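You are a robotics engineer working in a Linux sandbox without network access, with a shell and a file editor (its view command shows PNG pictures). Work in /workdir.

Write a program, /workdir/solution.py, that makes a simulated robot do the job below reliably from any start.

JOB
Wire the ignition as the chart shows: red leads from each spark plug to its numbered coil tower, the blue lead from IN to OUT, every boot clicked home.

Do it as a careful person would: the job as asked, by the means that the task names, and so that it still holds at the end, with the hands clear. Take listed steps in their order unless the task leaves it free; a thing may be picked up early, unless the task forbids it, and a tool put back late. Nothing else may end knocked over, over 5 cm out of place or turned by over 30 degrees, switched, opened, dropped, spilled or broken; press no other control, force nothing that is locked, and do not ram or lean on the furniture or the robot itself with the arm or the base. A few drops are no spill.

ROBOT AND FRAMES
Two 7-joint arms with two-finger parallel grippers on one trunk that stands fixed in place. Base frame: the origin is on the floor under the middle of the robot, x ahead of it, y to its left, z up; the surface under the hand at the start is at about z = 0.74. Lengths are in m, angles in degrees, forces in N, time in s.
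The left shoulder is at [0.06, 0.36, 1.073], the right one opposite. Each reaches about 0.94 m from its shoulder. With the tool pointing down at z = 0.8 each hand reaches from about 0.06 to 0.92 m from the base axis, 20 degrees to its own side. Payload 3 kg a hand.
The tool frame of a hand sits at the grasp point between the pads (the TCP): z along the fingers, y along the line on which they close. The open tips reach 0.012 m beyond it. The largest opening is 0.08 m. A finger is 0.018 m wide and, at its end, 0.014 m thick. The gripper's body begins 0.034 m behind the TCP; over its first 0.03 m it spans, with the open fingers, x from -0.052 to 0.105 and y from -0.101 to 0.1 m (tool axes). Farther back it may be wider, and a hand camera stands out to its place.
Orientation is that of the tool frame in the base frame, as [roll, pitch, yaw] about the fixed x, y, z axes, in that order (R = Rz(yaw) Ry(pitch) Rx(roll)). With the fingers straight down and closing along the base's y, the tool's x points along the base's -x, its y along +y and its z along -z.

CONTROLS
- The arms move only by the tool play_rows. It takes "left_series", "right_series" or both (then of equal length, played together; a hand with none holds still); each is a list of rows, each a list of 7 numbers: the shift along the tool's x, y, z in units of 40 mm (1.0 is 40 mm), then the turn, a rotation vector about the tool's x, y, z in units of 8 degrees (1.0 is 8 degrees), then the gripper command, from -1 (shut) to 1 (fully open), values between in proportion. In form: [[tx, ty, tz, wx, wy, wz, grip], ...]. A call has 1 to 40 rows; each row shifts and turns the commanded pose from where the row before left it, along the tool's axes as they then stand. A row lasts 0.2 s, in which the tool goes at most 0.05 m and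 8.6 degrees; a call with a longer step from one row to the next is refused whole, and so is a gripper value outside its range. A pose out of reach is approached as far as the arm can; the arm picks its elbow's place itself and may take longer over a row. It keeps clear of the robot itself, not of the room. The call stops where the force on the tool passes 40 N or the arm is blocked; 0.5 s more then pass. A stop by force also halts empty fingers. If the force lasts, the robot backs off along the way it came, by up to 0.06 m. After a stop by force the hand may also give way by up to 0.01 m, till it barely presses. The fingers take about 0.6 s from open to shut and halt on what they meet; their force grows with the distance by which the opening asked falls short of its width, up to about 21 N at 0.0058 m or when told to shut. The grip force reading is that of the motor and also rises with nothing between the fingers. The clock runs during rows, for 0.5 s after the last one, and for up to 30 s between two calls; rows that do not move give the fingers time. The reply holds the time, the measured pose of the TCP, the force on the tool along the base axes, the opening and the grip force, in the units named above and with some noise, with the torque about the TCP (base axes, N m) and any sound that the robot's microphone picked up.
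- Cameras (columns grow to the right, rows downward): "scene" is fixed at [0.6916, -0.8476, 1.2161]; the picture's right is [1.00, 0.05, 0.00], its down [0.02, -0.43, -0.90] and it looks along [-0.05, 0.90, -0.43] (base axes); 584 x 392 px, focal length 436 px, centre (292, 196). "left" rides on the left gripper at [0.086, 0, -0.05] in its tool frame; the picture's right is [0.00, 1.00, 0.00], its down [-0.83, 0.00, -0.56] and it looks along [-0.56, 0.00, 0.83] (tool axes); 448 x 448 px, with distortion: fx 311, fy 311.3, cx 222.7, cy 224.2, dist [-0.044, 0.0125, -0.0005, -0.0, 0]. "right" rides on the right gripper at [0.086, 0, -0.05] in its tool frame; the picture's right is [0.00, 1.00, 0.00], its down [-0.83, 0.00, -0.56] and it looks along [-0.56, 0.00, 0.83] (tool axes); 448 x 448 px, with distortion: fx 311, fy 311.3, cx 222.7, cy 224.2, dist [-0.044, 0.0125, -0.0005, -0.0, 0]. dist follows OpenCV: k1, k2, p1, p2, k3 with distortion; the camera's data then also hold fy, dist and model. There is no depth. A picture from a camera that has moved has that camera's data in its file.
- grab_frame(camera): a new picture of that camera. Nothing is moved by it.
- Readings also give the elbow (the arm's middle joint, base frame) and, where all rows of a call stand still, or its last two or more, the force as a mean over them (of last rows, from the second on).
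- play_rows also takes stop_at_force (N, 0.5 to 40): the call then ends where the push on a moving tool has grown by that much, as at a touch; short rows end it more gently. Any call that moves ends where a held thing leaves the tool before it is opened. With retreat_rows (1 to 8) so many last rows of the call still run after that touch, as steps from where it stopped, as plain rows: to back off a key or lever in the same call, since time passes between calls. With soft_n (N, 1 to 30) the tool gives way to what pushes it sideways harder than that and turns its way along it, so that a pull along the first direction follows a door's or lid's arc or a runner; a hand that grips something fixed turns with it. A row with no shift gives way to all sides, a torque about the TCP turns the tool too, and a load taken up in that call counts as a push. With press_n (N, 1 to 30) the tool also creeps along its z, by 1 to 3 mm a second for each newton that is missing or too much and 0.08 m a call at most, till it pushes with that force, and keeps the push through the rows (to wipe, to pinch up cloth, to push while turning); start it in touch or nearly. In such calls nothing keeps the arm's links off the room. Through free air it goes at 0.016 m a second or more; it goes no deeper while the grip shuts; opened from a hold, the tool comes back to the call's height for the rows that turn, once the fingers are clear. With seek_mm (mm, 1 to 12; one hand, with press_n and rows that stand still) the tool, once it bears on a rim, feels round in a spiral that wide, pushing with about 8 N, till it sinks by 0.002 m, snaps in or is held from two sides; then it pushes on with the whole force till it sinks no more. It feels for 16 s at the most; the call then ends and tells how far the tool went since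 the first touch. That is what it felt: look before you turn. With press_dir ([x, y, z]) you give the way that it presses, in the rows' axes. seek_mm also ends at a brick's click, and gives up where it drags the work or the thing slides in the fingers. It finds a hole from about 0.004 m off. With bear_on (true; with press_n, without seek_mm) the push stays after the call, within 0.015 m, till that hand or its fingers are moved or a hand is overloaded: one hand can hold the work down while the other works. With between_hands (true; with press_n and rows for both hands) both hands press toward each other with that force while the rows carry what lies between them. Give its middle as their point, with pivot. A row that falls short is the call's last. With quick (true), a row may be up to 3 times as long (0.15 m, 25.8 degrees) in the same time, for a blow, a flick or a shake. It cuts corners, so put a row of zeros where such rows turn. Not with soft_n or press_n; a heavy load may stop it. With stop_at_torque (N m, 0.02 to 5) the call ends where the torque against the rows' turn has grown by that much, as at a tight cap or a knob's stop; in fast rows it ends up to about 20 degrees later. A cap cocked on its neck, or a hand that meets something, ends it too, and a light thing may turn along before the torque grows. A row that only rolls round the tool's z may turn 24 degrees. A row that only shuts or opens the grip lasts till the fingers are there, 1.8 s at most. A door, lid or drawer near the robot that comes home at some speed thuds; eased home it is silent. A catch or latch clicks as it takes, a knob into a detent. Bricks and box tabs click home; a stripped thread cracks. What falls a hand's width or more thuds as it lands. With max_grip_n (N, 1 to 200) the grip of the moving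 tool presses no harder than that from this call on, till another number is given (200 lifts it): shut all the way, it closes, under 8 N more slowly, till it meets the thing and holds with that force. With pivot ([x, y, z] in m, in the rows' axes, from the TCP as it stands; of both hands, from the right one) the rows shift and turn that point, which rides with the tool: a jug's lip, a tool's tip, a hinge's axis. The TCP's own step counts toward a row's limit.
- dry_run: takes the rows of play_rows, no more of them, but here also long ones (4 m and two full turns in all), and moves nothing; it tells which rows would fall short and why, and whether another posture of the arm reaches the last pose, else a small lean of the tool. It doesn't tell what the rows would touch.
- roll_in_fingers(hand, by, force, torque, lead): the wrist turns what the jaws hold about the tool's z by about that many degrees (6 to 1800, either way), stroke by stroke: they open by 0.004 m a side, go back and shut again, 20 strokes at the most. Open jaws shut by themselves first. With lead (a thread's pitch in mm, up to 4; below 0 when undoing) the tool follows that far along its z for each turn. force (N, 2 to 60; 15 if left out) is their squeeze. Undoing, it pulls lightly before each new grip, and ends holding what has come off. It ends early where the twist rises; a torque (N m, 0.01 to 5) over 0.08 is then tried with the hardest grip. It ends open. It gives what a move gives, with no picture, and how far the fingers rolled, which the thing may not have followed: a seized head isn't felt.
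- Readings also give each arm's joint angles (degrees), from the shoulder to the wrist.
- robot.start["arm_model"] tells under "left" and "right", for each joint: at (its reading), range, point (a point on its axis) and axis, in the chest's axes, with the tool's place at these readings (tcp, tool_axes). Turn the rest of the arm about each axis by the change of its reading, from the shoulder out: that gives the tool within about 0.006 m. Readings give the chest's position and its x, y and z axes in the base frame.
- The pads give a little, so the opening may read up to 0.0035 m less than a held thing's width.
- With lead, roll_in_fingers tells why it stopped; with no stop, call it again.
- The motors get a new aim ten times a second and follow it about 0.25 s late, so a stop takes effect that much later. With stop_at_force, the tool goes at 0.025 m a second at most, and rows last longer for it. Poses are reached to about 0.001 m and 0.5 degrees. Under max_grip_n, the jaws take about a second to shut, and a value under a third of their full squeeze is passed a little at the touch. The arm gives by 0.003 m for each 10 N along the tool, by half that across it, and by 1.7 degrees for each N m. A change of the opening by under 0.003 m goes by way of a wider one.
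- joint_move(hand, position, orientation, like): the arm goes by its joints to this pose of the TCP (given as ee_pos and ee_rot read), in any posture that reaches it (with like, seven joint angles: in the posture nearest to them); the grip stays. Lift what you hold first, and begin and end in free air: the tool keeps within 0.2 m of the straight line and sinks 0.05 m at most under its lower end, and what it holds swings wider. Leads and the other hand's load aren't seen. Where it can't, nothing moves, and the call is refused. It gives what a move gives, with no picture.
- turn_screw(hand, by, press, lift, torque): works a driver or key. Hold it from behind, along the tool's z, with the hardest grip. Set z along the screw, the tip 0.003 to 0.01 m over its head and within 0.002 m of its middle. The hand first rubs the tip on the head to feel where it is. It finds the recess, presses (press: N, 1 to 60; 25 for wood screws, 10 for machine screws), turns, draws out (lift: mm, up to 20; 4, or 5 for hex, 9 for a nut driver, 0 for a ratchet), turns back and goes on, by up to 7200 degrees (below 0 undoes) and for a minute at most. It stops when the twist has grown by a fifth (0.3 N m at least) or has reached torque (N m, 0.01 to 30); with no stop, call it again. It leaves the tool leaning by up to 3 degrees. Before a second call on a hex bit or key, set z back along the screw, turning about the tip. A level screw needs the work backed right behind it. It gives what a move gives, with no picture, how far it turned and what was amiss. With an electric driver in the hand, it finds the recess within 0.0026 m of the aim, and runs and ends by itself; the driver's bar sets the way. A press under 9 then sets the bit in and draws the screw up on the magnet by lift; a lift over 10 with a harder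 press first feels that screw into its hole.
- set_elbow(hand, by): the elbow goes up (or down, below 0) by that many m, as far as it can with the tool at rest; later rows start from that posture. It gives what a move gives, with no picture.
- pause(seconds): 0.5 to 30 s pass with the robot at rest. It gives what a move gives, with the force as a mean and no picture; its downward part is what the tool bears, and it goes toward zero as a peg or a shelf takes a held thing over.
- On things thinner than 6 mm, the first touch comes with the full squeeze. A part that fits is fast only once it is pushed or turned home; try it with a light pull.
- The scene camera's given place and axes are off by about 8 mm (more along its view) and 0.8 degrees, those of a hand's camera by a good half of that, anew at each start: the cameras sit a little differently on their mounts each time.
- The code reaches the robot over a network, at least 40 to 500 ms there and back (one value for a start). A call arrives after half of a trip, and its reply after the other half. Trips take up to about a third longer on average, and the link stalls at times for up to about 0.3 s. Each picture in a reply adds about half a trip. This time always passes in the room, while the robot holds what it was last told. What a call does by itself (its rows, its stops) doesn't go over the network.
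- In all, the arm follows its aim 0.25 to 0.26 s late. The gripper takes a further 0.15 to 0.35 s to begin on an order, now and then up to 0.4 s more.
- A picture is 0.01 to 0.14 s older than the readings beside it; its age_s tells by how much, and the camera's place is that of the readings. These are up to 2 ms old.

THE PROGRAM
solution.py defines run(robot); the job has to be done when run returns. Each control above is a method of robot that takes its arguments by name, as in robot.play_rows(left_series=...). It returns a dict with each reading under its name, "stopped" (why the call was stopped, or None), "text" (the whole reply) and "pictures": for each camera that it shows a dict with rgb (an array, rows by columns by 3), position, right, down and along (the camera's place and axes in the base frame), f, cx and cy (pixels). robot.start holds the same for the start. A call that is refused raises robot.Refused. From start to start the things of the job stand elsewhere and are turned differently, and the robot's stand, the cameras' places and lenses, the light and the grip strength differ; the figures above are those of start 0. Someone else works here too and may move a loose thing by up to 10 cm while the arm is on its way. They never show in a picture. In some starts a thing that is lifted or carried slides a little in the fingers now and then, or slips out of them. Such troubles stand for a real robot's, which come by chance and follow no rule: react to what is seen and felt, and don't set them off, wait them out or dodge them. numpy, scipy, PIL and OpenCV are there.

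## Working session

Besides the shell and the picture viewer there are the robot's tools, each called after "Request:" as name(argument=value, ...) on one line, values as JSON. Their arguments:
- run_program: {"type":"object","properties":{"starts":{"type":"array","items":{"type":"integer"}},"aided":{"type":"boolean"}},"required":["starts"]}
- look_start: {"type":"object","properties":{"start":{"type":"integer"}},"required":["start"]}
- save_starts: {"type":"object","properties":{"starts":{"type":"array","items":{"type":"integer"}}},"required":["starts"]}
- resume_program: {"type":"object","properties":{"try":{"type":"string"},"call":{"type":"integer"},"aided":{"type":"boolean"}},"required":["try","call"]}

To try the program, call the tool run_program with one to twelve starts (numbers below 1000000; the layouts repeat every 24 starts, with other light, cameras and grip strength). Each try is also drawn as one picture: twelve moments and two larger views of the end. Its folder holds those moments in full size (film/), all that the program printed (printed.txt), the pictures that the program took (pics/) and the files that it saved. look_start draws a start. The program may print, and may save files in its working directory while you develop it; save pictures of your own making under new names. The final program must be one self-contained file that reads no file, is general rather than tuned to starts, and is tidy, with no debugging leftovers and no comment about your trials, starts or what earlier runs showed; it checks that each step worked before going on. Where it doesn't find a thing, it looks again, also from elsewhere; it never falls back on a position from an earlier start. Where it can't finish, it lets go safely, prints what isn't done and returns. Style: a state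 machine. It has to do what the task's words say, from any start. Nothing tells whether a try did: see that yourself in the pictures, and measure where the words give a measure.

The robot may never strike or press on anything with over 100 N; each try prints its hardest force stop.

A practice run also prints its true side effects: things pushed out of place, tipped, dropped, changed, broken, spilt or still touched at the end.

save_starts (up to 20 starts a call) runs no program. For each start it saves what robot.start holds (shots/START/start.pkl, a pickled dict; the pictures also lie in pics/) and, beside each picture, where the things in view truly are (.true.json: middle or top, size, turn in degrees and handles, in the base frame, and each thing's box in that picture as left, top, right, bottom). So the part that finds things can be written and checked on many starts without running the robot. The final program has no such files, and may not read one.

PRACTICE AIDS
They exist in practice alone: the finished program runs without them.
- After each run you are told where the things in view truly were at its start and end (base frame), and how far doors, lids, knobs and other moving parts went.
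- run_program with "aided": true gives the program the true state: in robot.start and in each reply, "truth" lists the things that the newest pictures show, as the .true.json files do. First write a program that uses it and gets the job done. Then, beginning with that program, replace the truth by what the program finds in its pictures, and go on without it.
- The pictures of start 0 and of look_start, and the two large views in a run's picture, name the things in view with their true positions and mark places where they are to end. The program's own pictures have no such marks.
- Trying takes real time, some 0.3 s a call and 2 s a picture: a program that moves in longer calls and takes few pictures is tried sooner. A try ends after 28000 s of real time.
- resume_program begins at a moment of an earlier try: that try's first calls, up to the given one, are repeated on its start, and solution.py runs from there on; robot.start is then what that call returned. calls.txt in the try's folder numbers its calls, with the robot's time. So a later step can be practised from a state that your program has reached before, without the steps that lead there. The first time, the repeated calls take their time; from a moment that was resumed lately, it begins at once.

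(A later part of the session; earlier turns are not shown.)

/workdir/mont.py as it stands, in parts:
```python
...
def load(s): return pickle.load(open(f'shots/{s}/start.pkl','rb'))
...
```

View /workdir/v/n0.png

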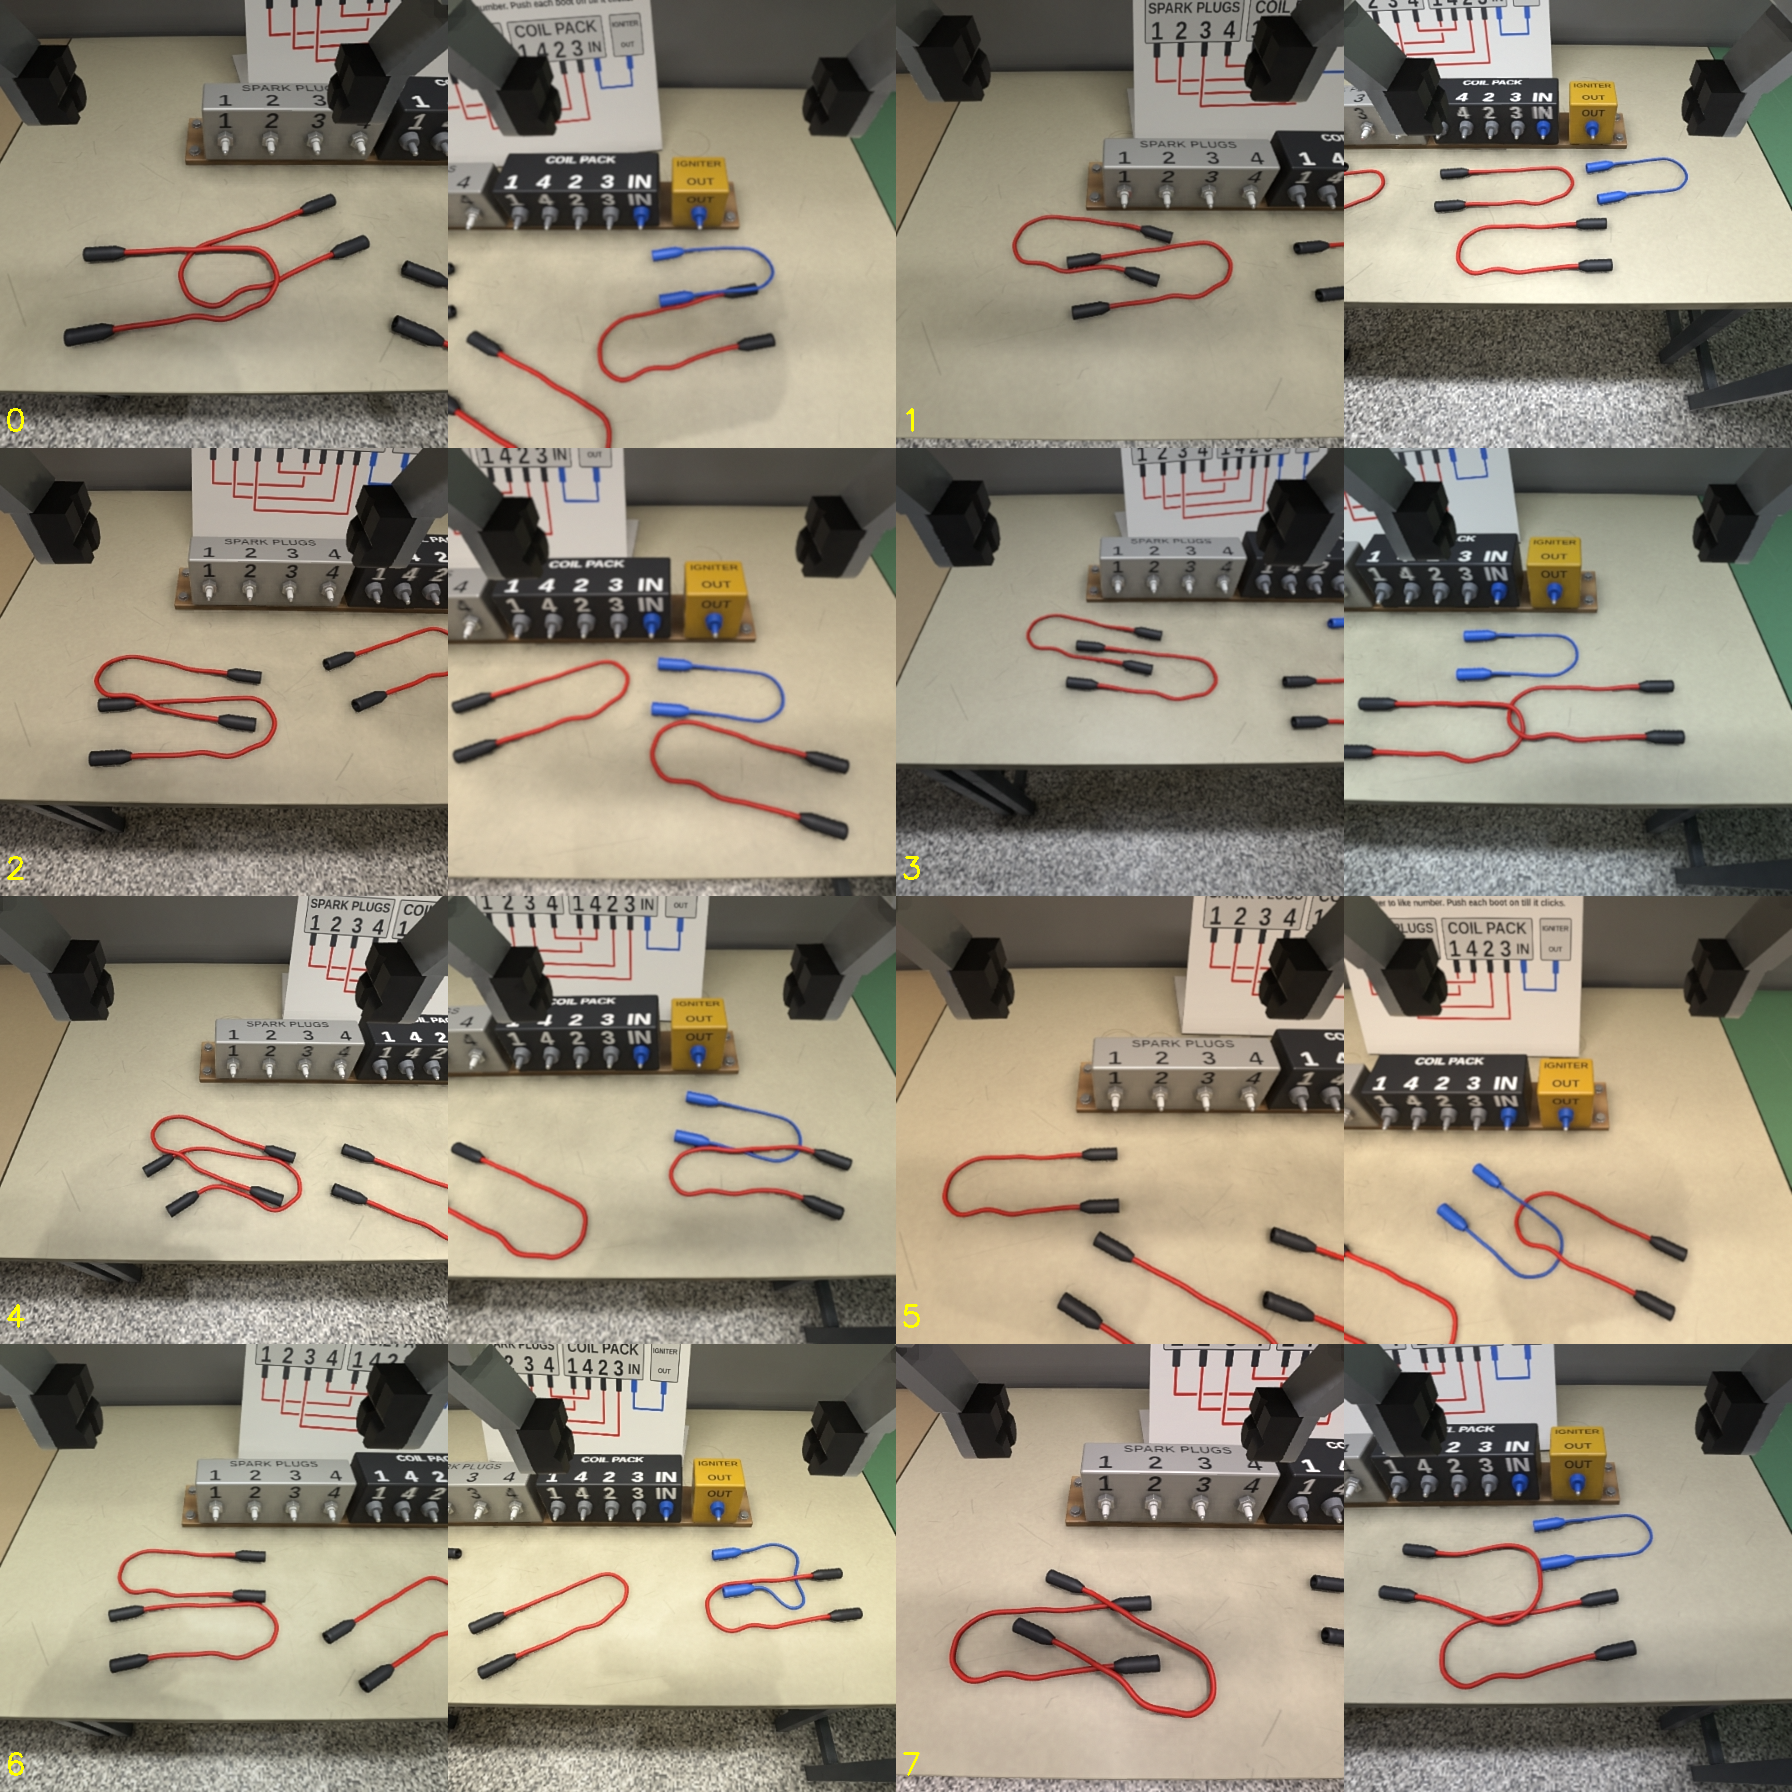

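View /workdir/v/n8.png

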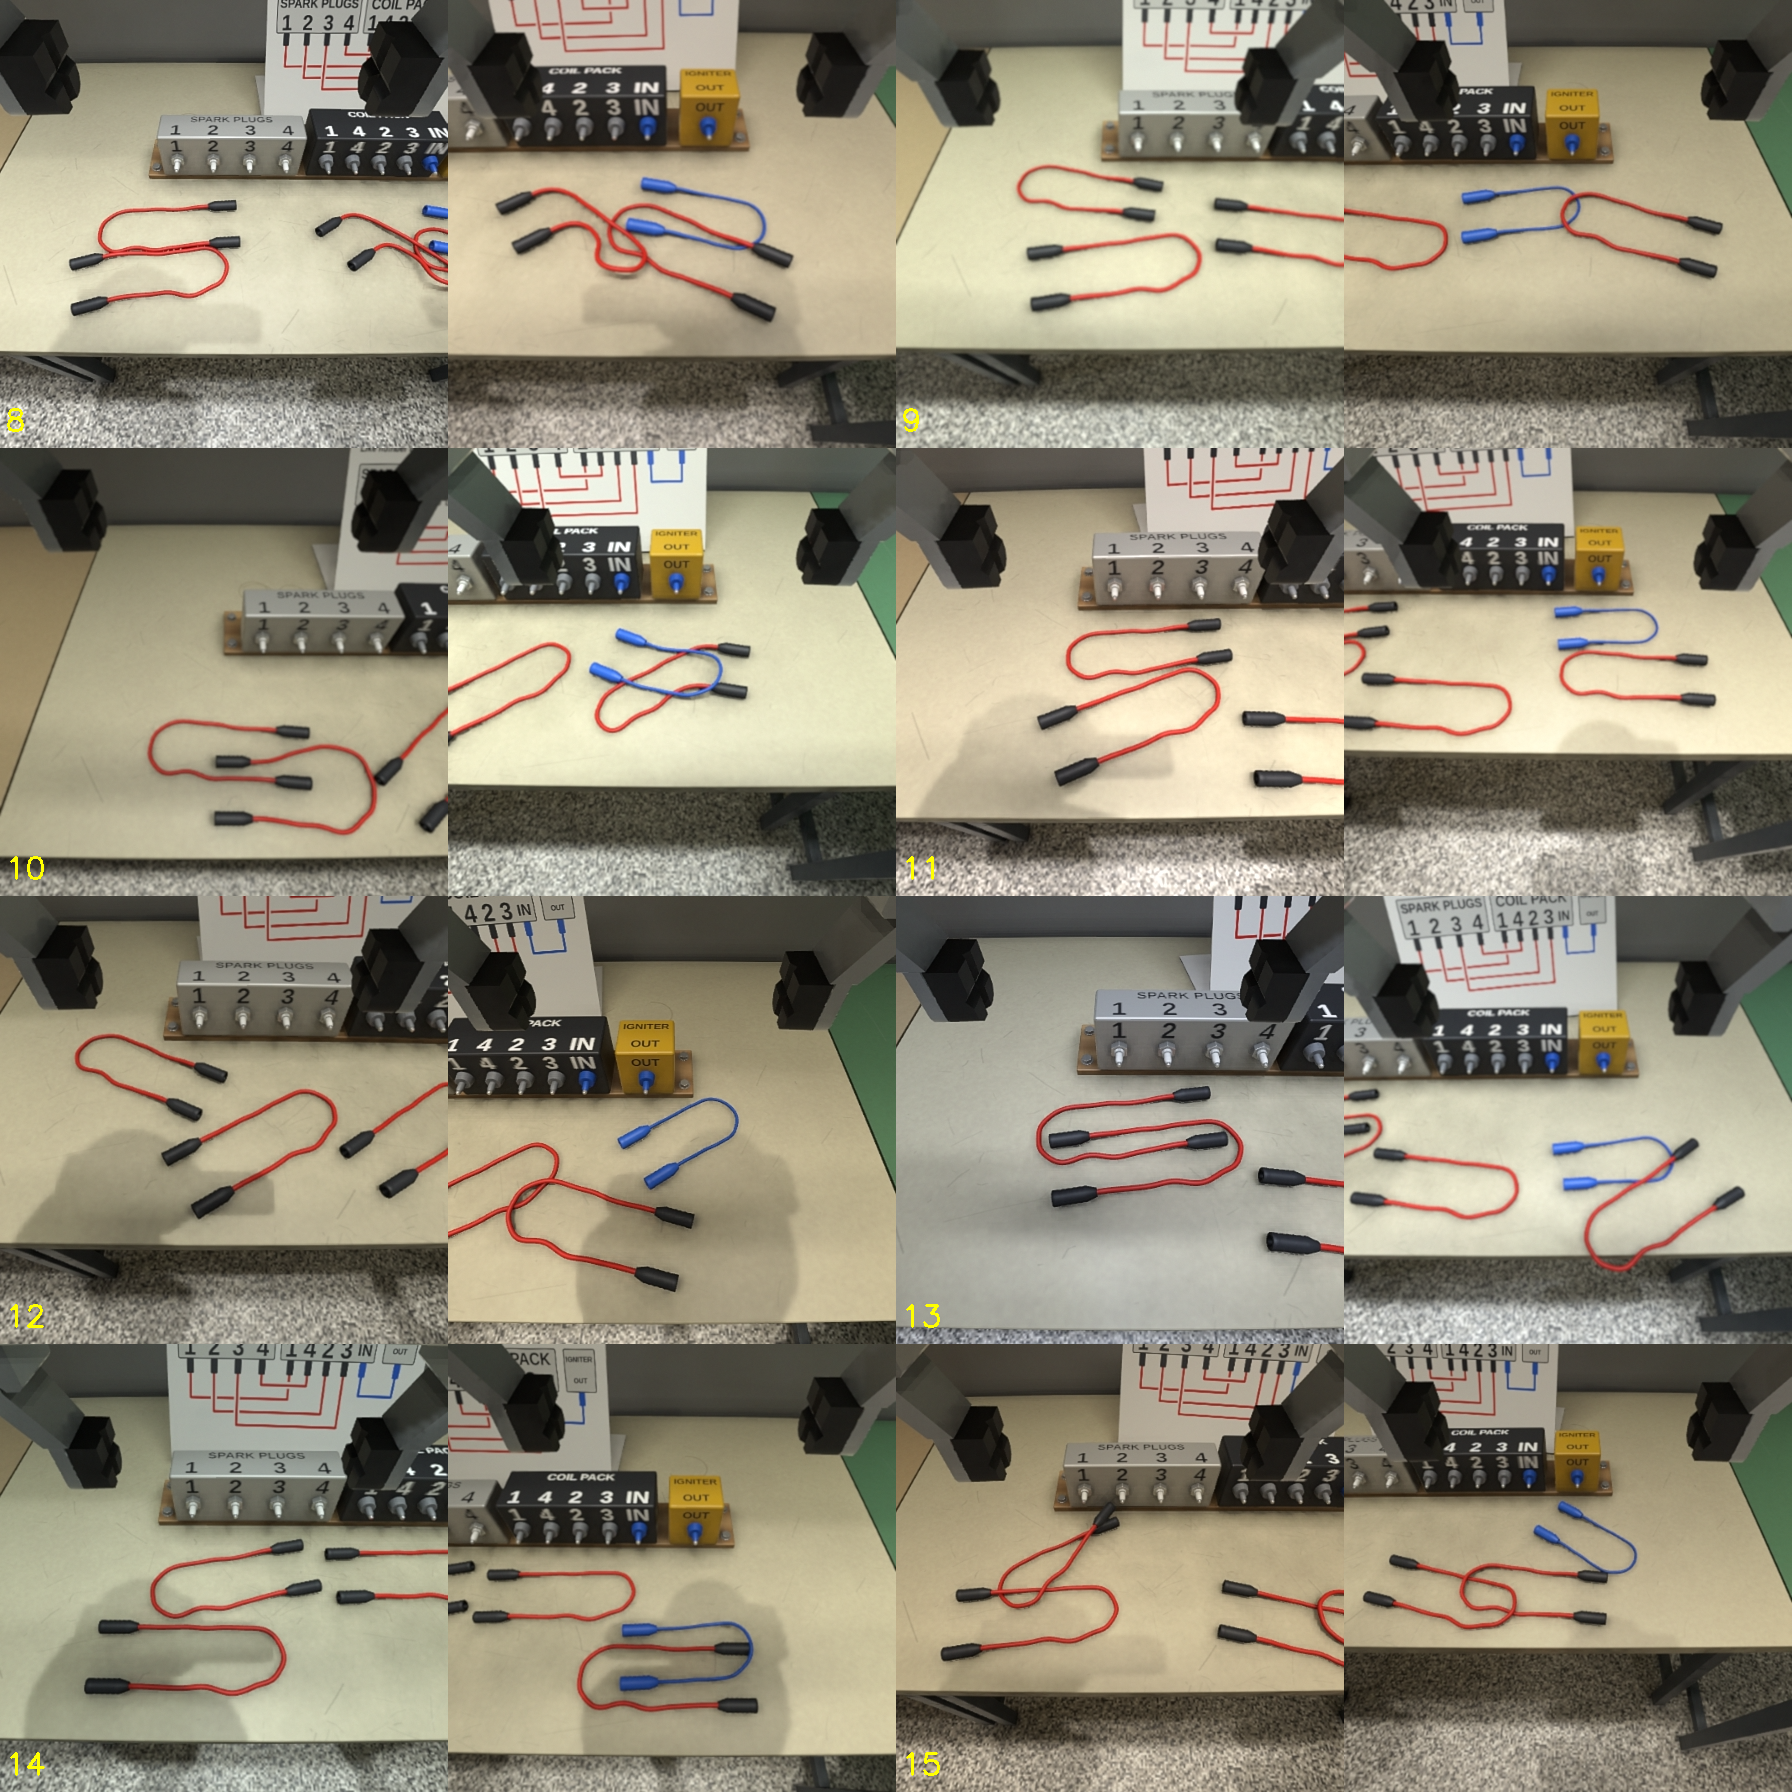

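View /workdir/v/n16.png

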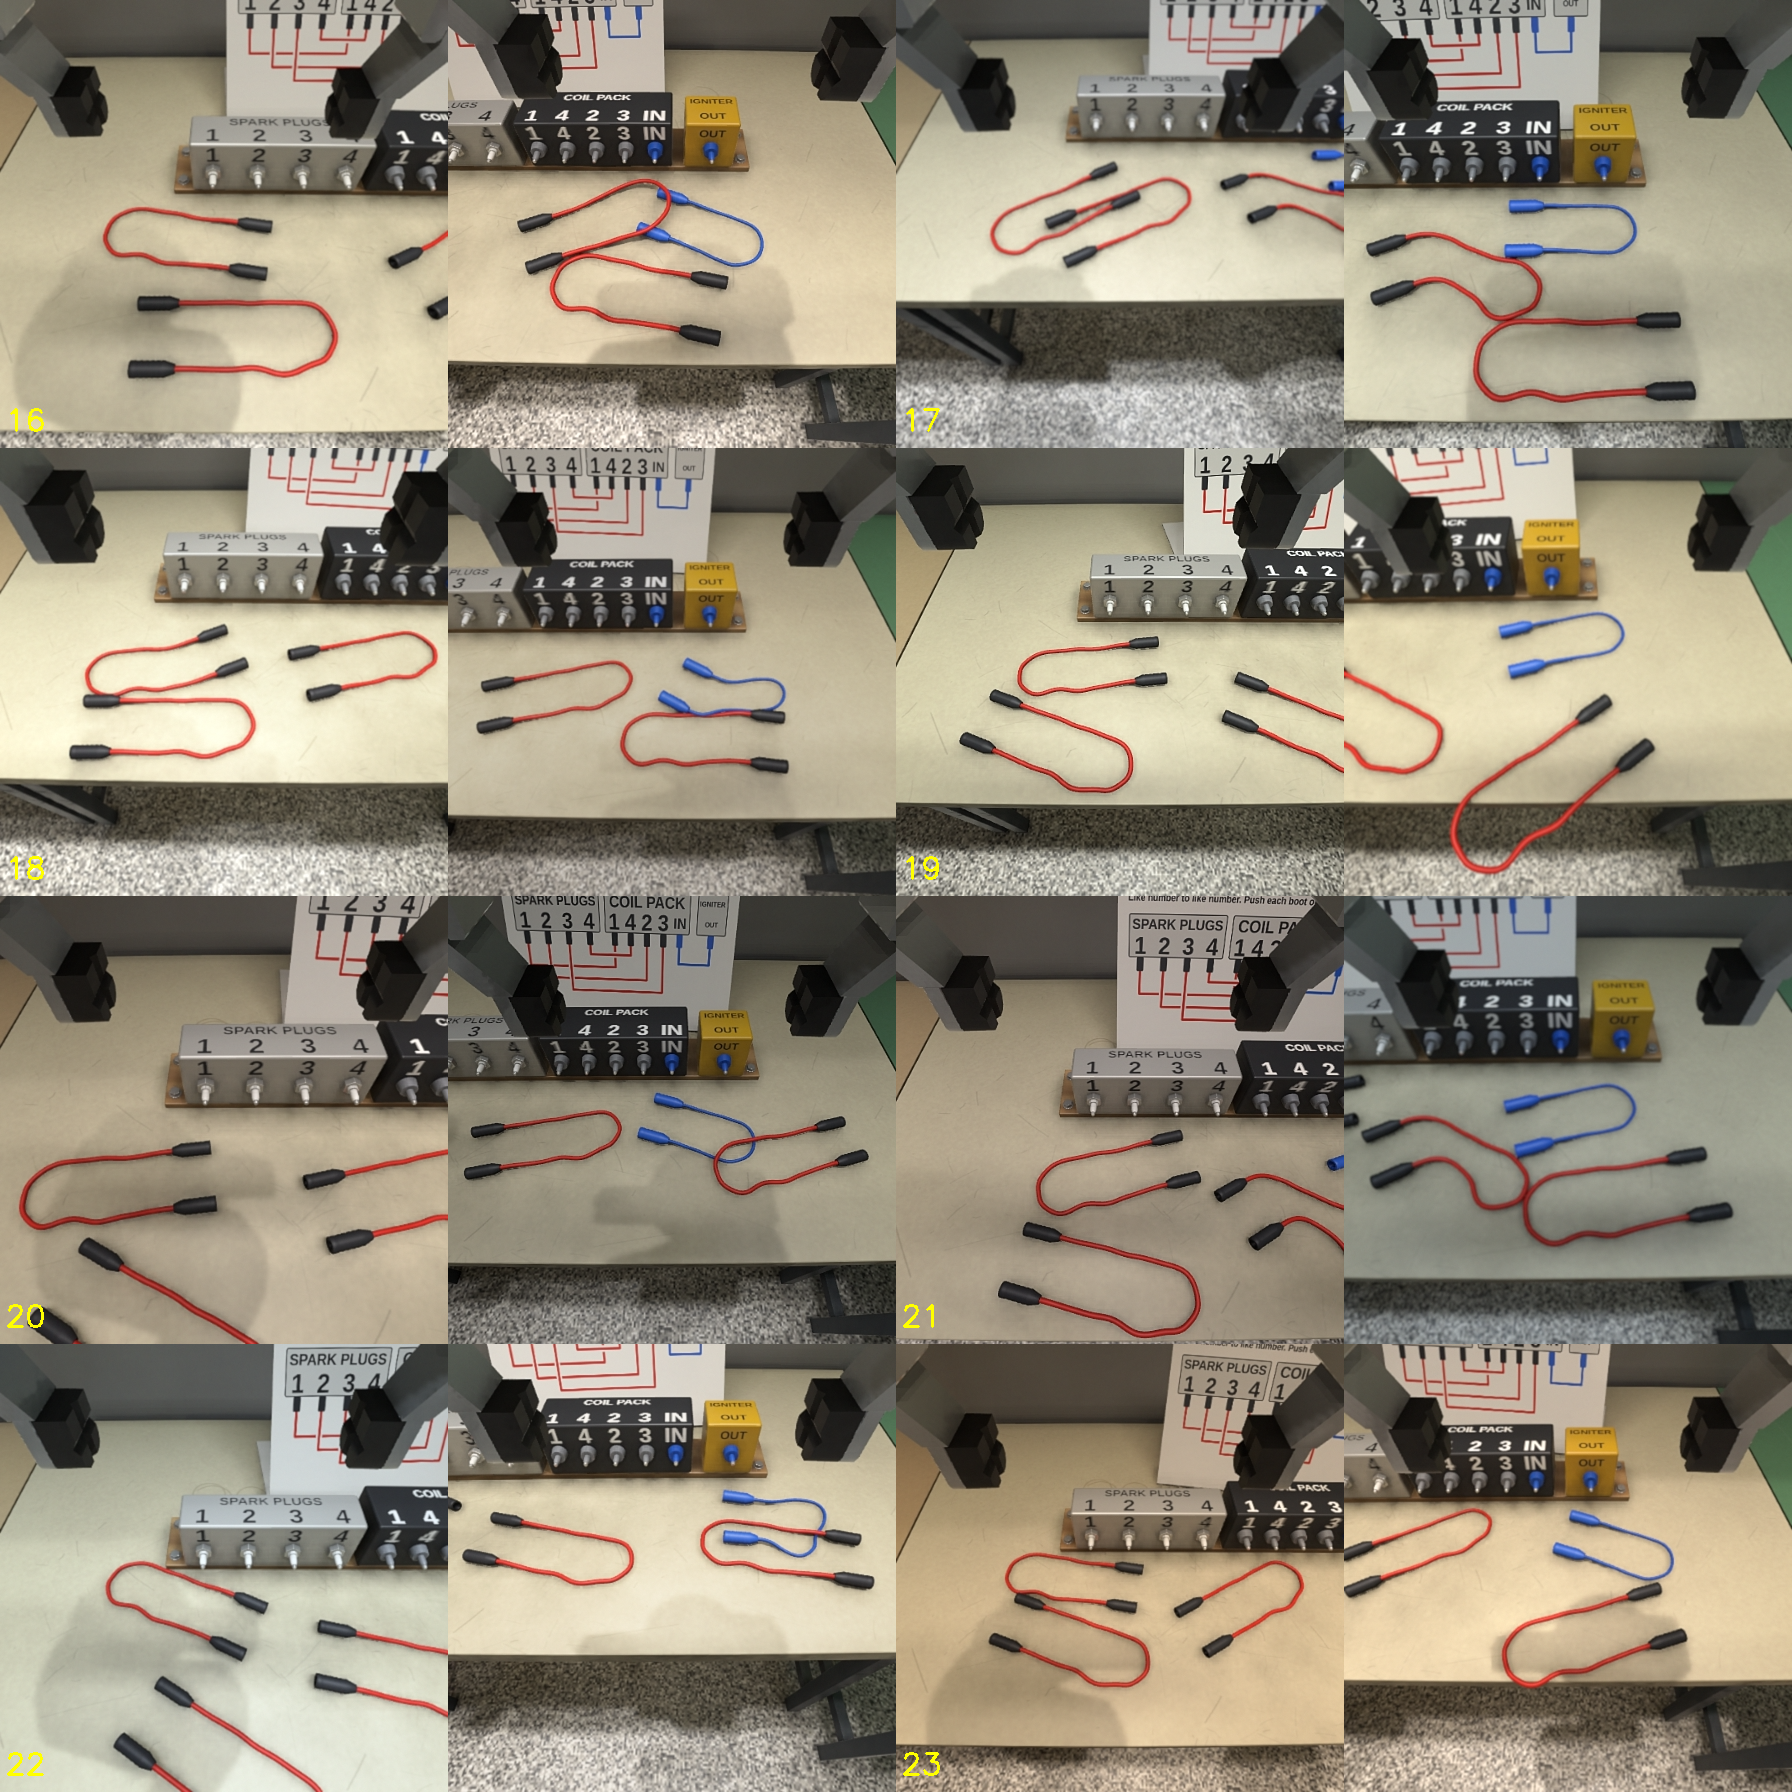

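```bash
cd /workdir; cat > stat.py <<'E'
import json,pickle,numpy as np
from scipy.spatial.transform import Rotation as Ro
np.set_printoptions(precision=4,suppress=True,linewidth=200)
for s in range(24):
    d=pickle.load(open(f'shots/{s}/start.pkl','rb'))
    B={}
    for c in ['scene','left','right']:
        for t in json.load(open(f'shots/{s}/pics/000_{c}.true.json'))['things']:
            if 'boot' in t['name']: B[tuple(t['centre'])]=t
    P=np.array(list(B))
    out=f"{s} n={len(P)} x {P[:,0].min():.2f}-{P[:,0].max():.2f} y {P[:,1].min():.2f} {P[:,1].max():.2f} z {P[:,2].min():.3f} {P[:,2].max():.3f} tilt {min(t['tilt'] for t in B.values())} sz {set(tuple(t['size']) for t in B.values())} chest {d['chest position']}"
    p=d['pictures']['left']; R=Ro.from_euler('xyz',d['left_ee_rot'],degrees=True).as_matrix()
    print(out,R.T@(p['position']-d['left_ee_pos']),R.T@p['along'],p['f'],d['pictures']['scene']['position'])
E
mv stat.py st.py; python3 st.py
```

```text
0 n=10 x 0.58-0.78 y -0.38 0.35 z 0.749 0.750 tilt 88 sz {(0.018, 0.017, 0.048)} chest [0.0, 0.0002, 1.0729] [ 0.0859 -0.0003 -0.0509] [-0.5631 -0.001   0.8263] 311.0 [ 0.6916 -0.8476  1.2161]
1 n=10 x 0.58-0.78 y -0.34 0.26 z 0.749 0.749 tilt 90 sz {(0.018, 0.017, 0.048)} chest [-0.0002, -0.0002, 1.0731] [ 0.0859  0.0003 -0.0508] [-0.5625 -0.0006  0.8268] 311.0 [ 0.4227 -0.8143  1.2875]
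2 n=10 x 0.57-0.78 y -0.38 0.37 z 0.749 0.749 tilt 90 sz {(0.018, 0.017, 0.048)} chest [-0.0, -0.0003, 1.073] [ 0.0865 -0.0005 -0.0509] [-0.5615  0.0004  0.8276] 311.0 [0.3059 0.7839 1.1017]
3 n=10 x 0.58-0.77 y -0.40 0.31 z 0.749 0.749 tilt 90 sz {(0.018, 0.017, 0.048)} chest [-0.0, -0.0001, 1.073] [ 0.0862  0.0005 -0.0506] [-0.562  -0.0005  0.8271] 311.0 [0.2293 0.6395 1.2681]
4 n=10 x 0.60-0.77 y -0.43 0.37 z 0.749 0.749 tilt 90 sz {(0.018, 0.017, 0.048)} chest [-0.0001, -0.0, 1.0728] [ 0.0864  0.0003 -0.0508] [-0.5625 -0.0006  0.8267] 311.0 [0.3409 1.1315 1.2701]
5 n=10 x 0.57-0.75 y -0.39 0.29 z 0.749 0.750 tilt 86 sz {(0.018, 0.017, 0.048)} chest [0.0001, -0.0001, 1.073] [ 0.0861 -0.0002 -0.0505] [-0.5631 -0.0002  0.8264] 311.0 [0.1131 0.5898 1.2859]
6 n=10 x 0.57-0.76 y -0.49 0.33 z 0.749 0.749 tilt 89 sz {(0.018, 0.017, 0.048)} chest [-0.0, -0.0, 1.0732] [ 0.0862  0.0006 -0.0508] [-0.5626  0.0015  0.8267] 311.0 [0.6537 0.7703 1.2771]
7 n=10 x 0.58-0.78 y -0.30 0.33 z 0.749 0.749 tilt 89 sz {(0.018, 0.017, 0.048)} chest [-0.0001, -0.0001, 1.0732] [ 0.0859 -0.0004 -0.0508] [-0.5613  0.0003  0.8276] 311.0 [ 0.5114 -0.025   1.78  ]
8 n=10 x 0.58-0.76 y -0.33 0.39 z 0.749 0.749 tilt 90 sz {(0.018, 0.017, 0.048)} chest [-0.0001, 0.0, 1.0729] [ 0.0863 -0.0005 -0.0509] [-0.5628  0.0014  0.8265] 311.0 [-0.0483 -0.9595  1.1745]
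9 n=10 x 0.58-0.77 y -0.45 0.38 z 0.749 0.749 tilt 90 sz {(0.018, 0.017, 0.048)} chest [-0.0, -0.0002, 1.0731] [ 0.0861  0.0004 -0.0509] [-0.5626  0.0006  0.8267] 311.0 [0.3613 0.7855 1.2343]
10 n=10 x 0.57-0.74 y -0.34 0.30 z 0.749 0.749 tilt 90 sz {(0.018, 0.017, 0.048)} chest [-0.0001, 0.0001, 1.073] [ 0.0868 -0.0002 -0.0508] [-0.5615 -0.0005  0.8274] 311.0 [ 0.4296 -0.824   1.1255]
11 n=10 x 0.56-0.79 y -0.45 0.28 z 0.749 0.749 tilt 90 sz {(0.018, 0.017, 0.048)} chest [0.0002, 0.0001, 1.0731] [ 0.0863  0.0002 -0.0505] [-0.5635 -0.0004  0.8261] 311.0 [ 0.4609 -0.9178  1.1311]
12 n=10 x 0.57-0.76 y -0.35 0.23 z 0.749 0.749 tilt 90 sz {(0.018, 0.017, 0.048)} chest [-0.0, -0.0, 1.073] [ 0.086  -0.     -0.0508] [-0.5613 -0.0005  0.8276] 311.0 [ 0.67   -0.8726  1.1559]
13 n=10 x 0.59-0.79 y -0.42 0.32 z 0.749 0.750 tilt 87 sz {(0.018, 0.017, 0.048)} chest [-0.0001, 0.0, 1.073] [ 0.086  -0.0006 -0.0509] [-0.5609 -0.0002  0.8278] 311.0 [ 0.3907 -0.8806  1.0764]
14 n=10 x 0.58-0.78 y -0.36 0.29 z 0.749 0.749 tilt 90 sz {(0.018, 0.017, 0.048)} chest [0.0, 0.0002, 1.0728] [ 0.0865 -0.0003 -0.0507] [-0.5614 -0.0001  0.8276] 311.0 [0.327  1.0895 1.2186]
15 n=10 x 0.57-0.79 y -0.33 0.36 z 0.749 0.766 tilt 89 sz {(0.018, 0.017, 0.048)} chest [0.0001, -0.0001, 1.0728] [ 0.0867 -0.0001 -0.0506] [-0.5617  0.      0.8273] 311.0 [0.6313 0.7964 1.2914]
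16 n=10 x 0.56-0.77 y -0.30 0.27 z 0.749 0.749 tilt 90 sz {(0.018, 0.017, 0.048)} chest [0.0001, -0.0, 1.0731] [ 0.0861  0.0007 -0.0507] [-0.5608  0.0008  0.8279] 311.0 [0.2676 1.0692 1.1118]
17 n=10 x 0.55-0.79 y -0.31 0.30 z 0.749 0.749 tilt 90 sz {(0.018, 0.017, 0.048)} chest [0.0002, -0.0, 1.073] [ 0.0861 -0.0004 -0.0508] [-0.5624  0.0003  0.8269] 311.0 [0.4988 0.3181 1.7294]
18 n=10 x 0.56-0.75 y -0.34 0.36 z 0.749 0.749 tilt 90 sz {(0.018, 0.017, 0.048)} chest [0.0001, 0.0, 1.073] [ 0.0857  0.0001 -0.0509] [-0.5636  0.      0.826 ] 311.0 [ 0.2933 -1.1145  1.2068]
19 n=10 x 0.57-0.77 y -0.35 0.43 z 0.749 0.749 tilt 90 sz {(0.018, 0.017, 0.048)} chest [-0.0001, -0.0001, 1.0729] [ 0.0866 -0.0006 -0.0507] [-0.5625  0.0002  0.8268] 311.0 [ 0.0123 -1.0021  1.206 ]
20 n=10 x 0.57-0.77 y -0.44 0.39 z 0.749 0.749 tilt 90 sz {(0.018, 0.017, 0.048)} chest [0.0001, 0.0001, 1.0731] [ 0.0864  0.0002 -0.0507] [-0.5624  0.0009  0.827 ] 311.0 [0.4537 0.8361 1.2062]
21 n=10 x 0.57-0.78 y -0.34 0.33 z 0.749 0.749 tilt 90 sz {(0.018, 0.017, 0.048)} chest [-0.0, 0.0001, 1.0731] [ 0.0866 -0.0002 -0.0509] [-0.5616  0.0002  0.8274] 311.0 [0.3756 0.7395 1.2875]
22 n=10 x 0.59-0.77 y -0.41 0.32 z 0.749 0.749 tilt 90 sz {(0.018, 0.017, 0.048)} chest [-0.0002, -0.0001, 1.073] [ 0.086   0.0005 -0.0508] [-0.5616  0.0004  0.8274] 311.0 [ 0.1931 -1.096   1.4056]
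23 n=10 x 0.57-0.79 y -0.40 0.33 z 0.749 0.749 tilt 90 sz {(0.018, 0.017, 0.048)} chest [0.0004, -0.0001, 1.0731] [ 0.0871  0.0002 -0.0501] [-0.5619 -0.0005  0.8272] 311.0 [0.3796 0.7161 1.2999]
```

```bash
cd /workdir; python3 -c "
import pickle
for s in range(0,24,4):
    d=pickle.load(open(f'shots/{s}/start.pkl','rb'))
    p=d['pictures']['right']; print(p['f'],p['fy'],p['cx'],p['cy'],p['dist'],d['pictures']['scene']['f'],d['pictures']['scene']['rgb'].shape,d['left_ee_pos'],d['right_ee_pos'])
"
cat > lib0.py <<'E'
import numpy as np, pickle, time
from scipy.spatial.transform import Rotation as Ro
DOWN=np.diag([-1.,1,-1])
def ori(yaw=0,tilt=0,roll=0):
    return Ro.from_euler('ZYX',[yaw,-tilt,roll],degrees=True).as_matrix()@DOWN
class Bot:
    def __init__(s,robot):
        s.r=robot; s.last=robot.start; s.log=[]
        s.grip={h:(1. if s.last[h+'_finger_gap']>0.07 else (-1. if s.last[h+'_finger_gap']<0.02 else s.last[h+'_finger_gap']/0.04-1)) for h in('left','right')}
    def pose(s,h):
        return np.array(s.last[h+'_ee_pos']),Ro.from_euler('xyz',s.last[h+'_ee_rot'],degrees=True).as_matrix()
    def rec(s,rep,tag=''):
        if 'left_ee_pos' in rep: s.last=rep
        s.log.append((tag,dict(rep))); return rep
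    def rows(s,h,p1,R1,step=0.04,ang=7.5,n=None):
        p0,R0=s.pose(h); p1=np.array(p1)
        w=Ro.from_matrix(R0.T@R1).as_rotvec()
        n=n or int(max(1,np.ceil(np.linalg.norm(p1-p0)/step),np.ceil(np.degrees(np.linalg.norm(w))/ang)))
        out=[];R=R0
        for i in range(n):
            out.append([*(R.T@(p1-p0)/n/0.04),*(np.degrees(w)/n/8),s.grip[h]]); R=R@Ro.from_rotvec(w/n).as_matrix()
        return [[float(x) for x in r] for r in out]
    def go(s,h,p1,R1,step=0.04,tag='',**k):
        t=time.time()
        rep=s.rec(s.r.play_rows(**{h+'_series':s.rows(h,p1,R1,step)},**k),tag)
        p,R=s.pose(h)
        print(tag,h,'t',rep['t'],'at',np.round(p,4),'err mm',np.round((p-p1)*1e3,1),'deg',round(np.degrees(Ro.from_matrix(R.T@R1).magnitude()),2),rep['stopped'],'F',rep[h+'_ft_force'],'gap',rep[h+'_finger_gap'],list(rep['pictures']),'real',round(time.time()-t,1))
        return rep
    def hand(s,h,gap,**k):
        s.grip[h]=gap/0.04-1
        return s.rec(s.r.play_rows(**{h+'_series':[[0,0,0,0,0,0,s.grip[h]]]},**k))
    def look(s,h,tag=''):
        t=time.time()
        rep=s.rec(s.r.grab_frame(camera=h),tag); print('look',tag,round(time.time()-t,1)); return rep
    def save(s): pickle.dump(s.log,open('log.pkl','wb'))
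E
cat lib0.py > solution.py; cat >> solution.py <<'E'
def run(robot):
    b=Bot(robot)
    b.rec(robot.start,'start')
    for h,sg in(('left',1),('right',-1)):
        for i,(p,o) in enumerate([((0.66,0.14,0.92),(0,0,0)),((0.72,0.14,0.86),(0,15,0)),((0.74,0.25,0.87),(-45,0,0)),((0.70,0.08,0.87),(35,10,0)),((0.76,0.18,0.90),(0,-10,0)),((0.72,0.2,0.87),(0,10,-25)),((0.76,0.14,0.82),(0,20,0)),((0.76,0.04,0.82),(0,20,0)),((0.68,0.25,1.02),(0,-34,0)),((0.66,0.25,0.9),(0,-34,0)),((0.55,0.35,1.0),(0,0,0))]):
            r=b.go(h,[p[0],p[1]*sg,p[2]],ori(o[0]*sg,o[1],o[2]*sg))
            r2=b.look(h,f'{h}{i}')
            if i==0: print(r['text'],r.keys(),r2['text'],r2.keys())
        for g in (0.04,0.026,0):
            r=b.hand(h,g); print(r[h+'_finger_gap'],r['t']); b.look(h,f'{h}gap{g}')
    print(robot.dry_run(left_series=b.rows('left',[0.82,-0.1,0.8],ori(0,20),n=5)))
    b.save()
E
```

```text
311.0 311.3 222.7 224.2 [-0.044   0.0125 -0.0005 -0.      0.    ] 435.7 (392, 584, 3) [0.5797, 0.2122, 1.0274] [0.6305, -0.2713, 1.114]
311.0 311.3 222.7 224.2 [-0.044   0.0125 -0.0005 -0.      0.    ] 538.5 (392, 584, 3) [0.5378, 0.2666, 1.1258] [0.5673, -0.2209, 1.0699]
311.0 311.3 222.7 224.2 [-0.044   0.0125 -0.0005 -0.      0.    ] 538.5 (392, 584, 3) [0.5164, 0.1786, 1.1282] [0.5411, -0.2086, 1.0339]
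311.0 311.3 222.7 224.2 [-0.044   0.0125 -0.0005 -0.      0.    ] 441.1 (392, 584, 3) [0.5407, 0.1725, 1.0294] [0.6077, -0.3402, 1.0779]
311.0 311.3 222.7 224.2 [-0.044   0.0125 -0.0005 -0.      0.    ] 538.5 (392, 584, 3) [0.6162, 0.1946, 1.0442] [0.5501, -0.2564, 1.0827]
311.0 311.3 222.7 224.2 [-0.044   0.0125 -0.0005 -0.      0.    ] 419.1 (392, 584, 3) [0.658, 0.2271, 1.0392] [0.5479, -0.1747, 1.1007]
```

Request:
run_program(starts=[1], aided=true)

```text
start 1: the program ran to its end; ended at 62 s after 57 calls; force stops 0; side effects: none; picture: runs/003_start1/film.png
truly, at the start (base frame, m): red lead middle [0.722, 0.138, 0.744]; black lead boot middle [0.665, 0.249, 0.749], turned 10.0 degrees; black lead boot middle [0.736, 0.262, 0.749], turned 11.0 degrees; red lead middle [0.733, -0.191, 0.744]; black lead boot middle [0.685, -0.076, 0.749], turned 6.0 degrees; black lead boot middle [0.756, -0.069, 0.749], turned 6.0 degrees; red lead middle [0.609, -0.185, 0.744]; black lead boot middle [0.578, -0.306, 0.749], turned -178.0 degrees; black lead boot middle [0.65, -0.303, 0.749], turned -178.0 degrees; red lead middle [0.769, 0.286, 0.744]; black lead boot middle [0.712, 0.183, 0.749], turned 160.0 degrees; black lead boot middle [0.78, 0.159, 0.749], turned 160.0 degrees; blue lead middle [0.759, -0.423, 0.744]; blue lead boot middle [0.703, -0.34, 0.749], turned 13.0 degrees; blue lead boot middle [0.773, -0.323, 0.749], turned 13.0 degrees
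truly, at the end (base frame, m): red lead middle [0.722, 0.138, 0.744]; black lead boot middle [0.665, 0.249, 0.749], turned 10.0 degrees; black lead boot middle [0.736, 0.262, 0.749], turned 11.0 degrees; red lead middle [0.733, -0.191, 0.744]; black lead boot middle [0.685, -0.076, 0.749], turned 6.0 degrees; black lead boot middle [0.756, -0.069, 0.749], turned 6.0 degrees; red lead middle [0.609, -0.185, 0.744]; black lead boot middle [0.578, -0.306, 0.749], turned -178.0 degrees; black lead boot middle [0.65, -0.303, 0.749], turned -178.0 degrees; red lead middle [0.769, 0.286, 0.744]; black lead boot middle [0.712, 0.183, 0.749], turned 160.0 degrees; black lead boot middle [0.78, 0.159, 0.749], turned 160.0 degrees; blue lead middle [0.759, -0.423, 0.744]; blue lead boot middle [0.703, -0.34, 0.749], turned 13.0 degrees; blue lead boot middle [0.773, -0.323, 0.749], turned 13.0 degrees
the arm is stretched; short by 0.044 m and 1.0 degrees; no clear posture reaches the last pose from here)', 'truth': [{'name': 'red lead', 'centre': [0.722, 0.138, 0.744], 'corners': [[0.74, 0.24, 0.748], [0.669, 0.226, 0.748], [0.709, 0.065, 0.743], [0.763, 0.073, 0.743]], 'top_z': 0.749}, {'name': 'black lead boot', 'centre': [0.665, 0.249, 0.749], 'size': [0.018, 0.017, 0.048], 'yaw': 10.0, 'tilt': 90, 'foot_top_z': [0.74, 0.757]}, {'name': 'black lead boot', 'centre': [0.736, 0.262, 0.749], 'size': [0.018, 0.017, 0.048], 'yaw': 11.0, 'tilt': 90, 'foot_top_z': [0.74, 0.757]}, {'name': 'red lead', 'centre': [0.733, -0.191, 0.744], 'corners': [[0.759, -0.092, 0.748], [0.687, -0.099, 0.748], [0.714, -0.263, 0.743], [0.769, -0.259, 0.743]], 'top_z': 0.749}, {'name': 'black lead boot', 'centre': [0.685, -0.076, 0.749], 'size': [0.018, 0.017, 0.048], 'yaw': 6.0, 'tilt': 90, 'foot_top_z':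 [0.74, 0.757]}, {'name': 'black lead boot', 'centre': [0.756, -0.069, 0.749], 'size': [0.018, 0.017, 0.048], 'yaw': 6.0, 'tilt': 90, 'foot_top_z': [0.74, 0.757]}, {'name': 'red lead', 'centre': [0.609, -0.185, 0.744], 'corners': [[0.628, -0.11, 0.743], [0.579, -0.114, 0.743], [0.577, -0.283, 0.748], [0.649, -0.28, 0.748]], 'top_z': 0.749}, {'name': 'black lead boot', 'centre': [0.578, -0.306, 0.749], 'size': [0.018, 0.017, 0.048], 'yaw': -178.0, 'tilt': 90, 'foot_top_z': [0.74, 0.757]}, {'name': 'black lead boot', 'centre': [0.65, -0.303, 0.749], 'size': [0.018, 0.017, 0.048], 'yaw': -178.0, 'tilt': 90, 'foot_top_z': [0.74, 0.757]}, {'name': 'red lead', 'centre': [0.769, 0.286, 0.744], 'corners': [[0.747, 0.361, 0.743], [0.72, 0.204, 0.748], [0.788, 0.18, 0.748], [0.802, 0.351, 0.743]], 'top_z': 0.749}, {'name': 'black lead boot', 'centre': [0.712, 0.183, 0.749], 'size': [0.018, 0.017, 0.048], 'yaw': 160.0, 'tilt': 90, 'foot_top_z': [0.74, 0.757]}, {'name': 'black lead boot', 'centre': [0.78, 0.159, 0.749], 'size': [0.018, 0.017, 0.048], 'yaw': 160.0, 'tilt': 90, 'foot_top_z': [0.74, 0.757]}, {'name': 'blue lead', 'centre': [0.759, -0.423, 0.744], 'corners': [[0.778, -0.346, 0.748], [0.708, -0.362, 0.748], [0.745, -0.474, 0.742], [0.795, -0.463, 0.742]], 'top_z': 0.749}, {'name': 'blue lead boot', 'centre': [0.703, -0.34, 0.749], 'size': [0.018, 0.017, 0.048], 'yaw': 13.0, 'tilt': 90, 'foot_top_z': [0.74, 0.757]}, {'name': 'blue lead boot', 'centre': [0.773, -0.323, 0.749], 'size': [0.018, 0.017, 0.048], 'yaw': 13.0, 'tilt': 90, 'foot_top_z': [0.74, 0.757]}], 'pictures': {}}
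```

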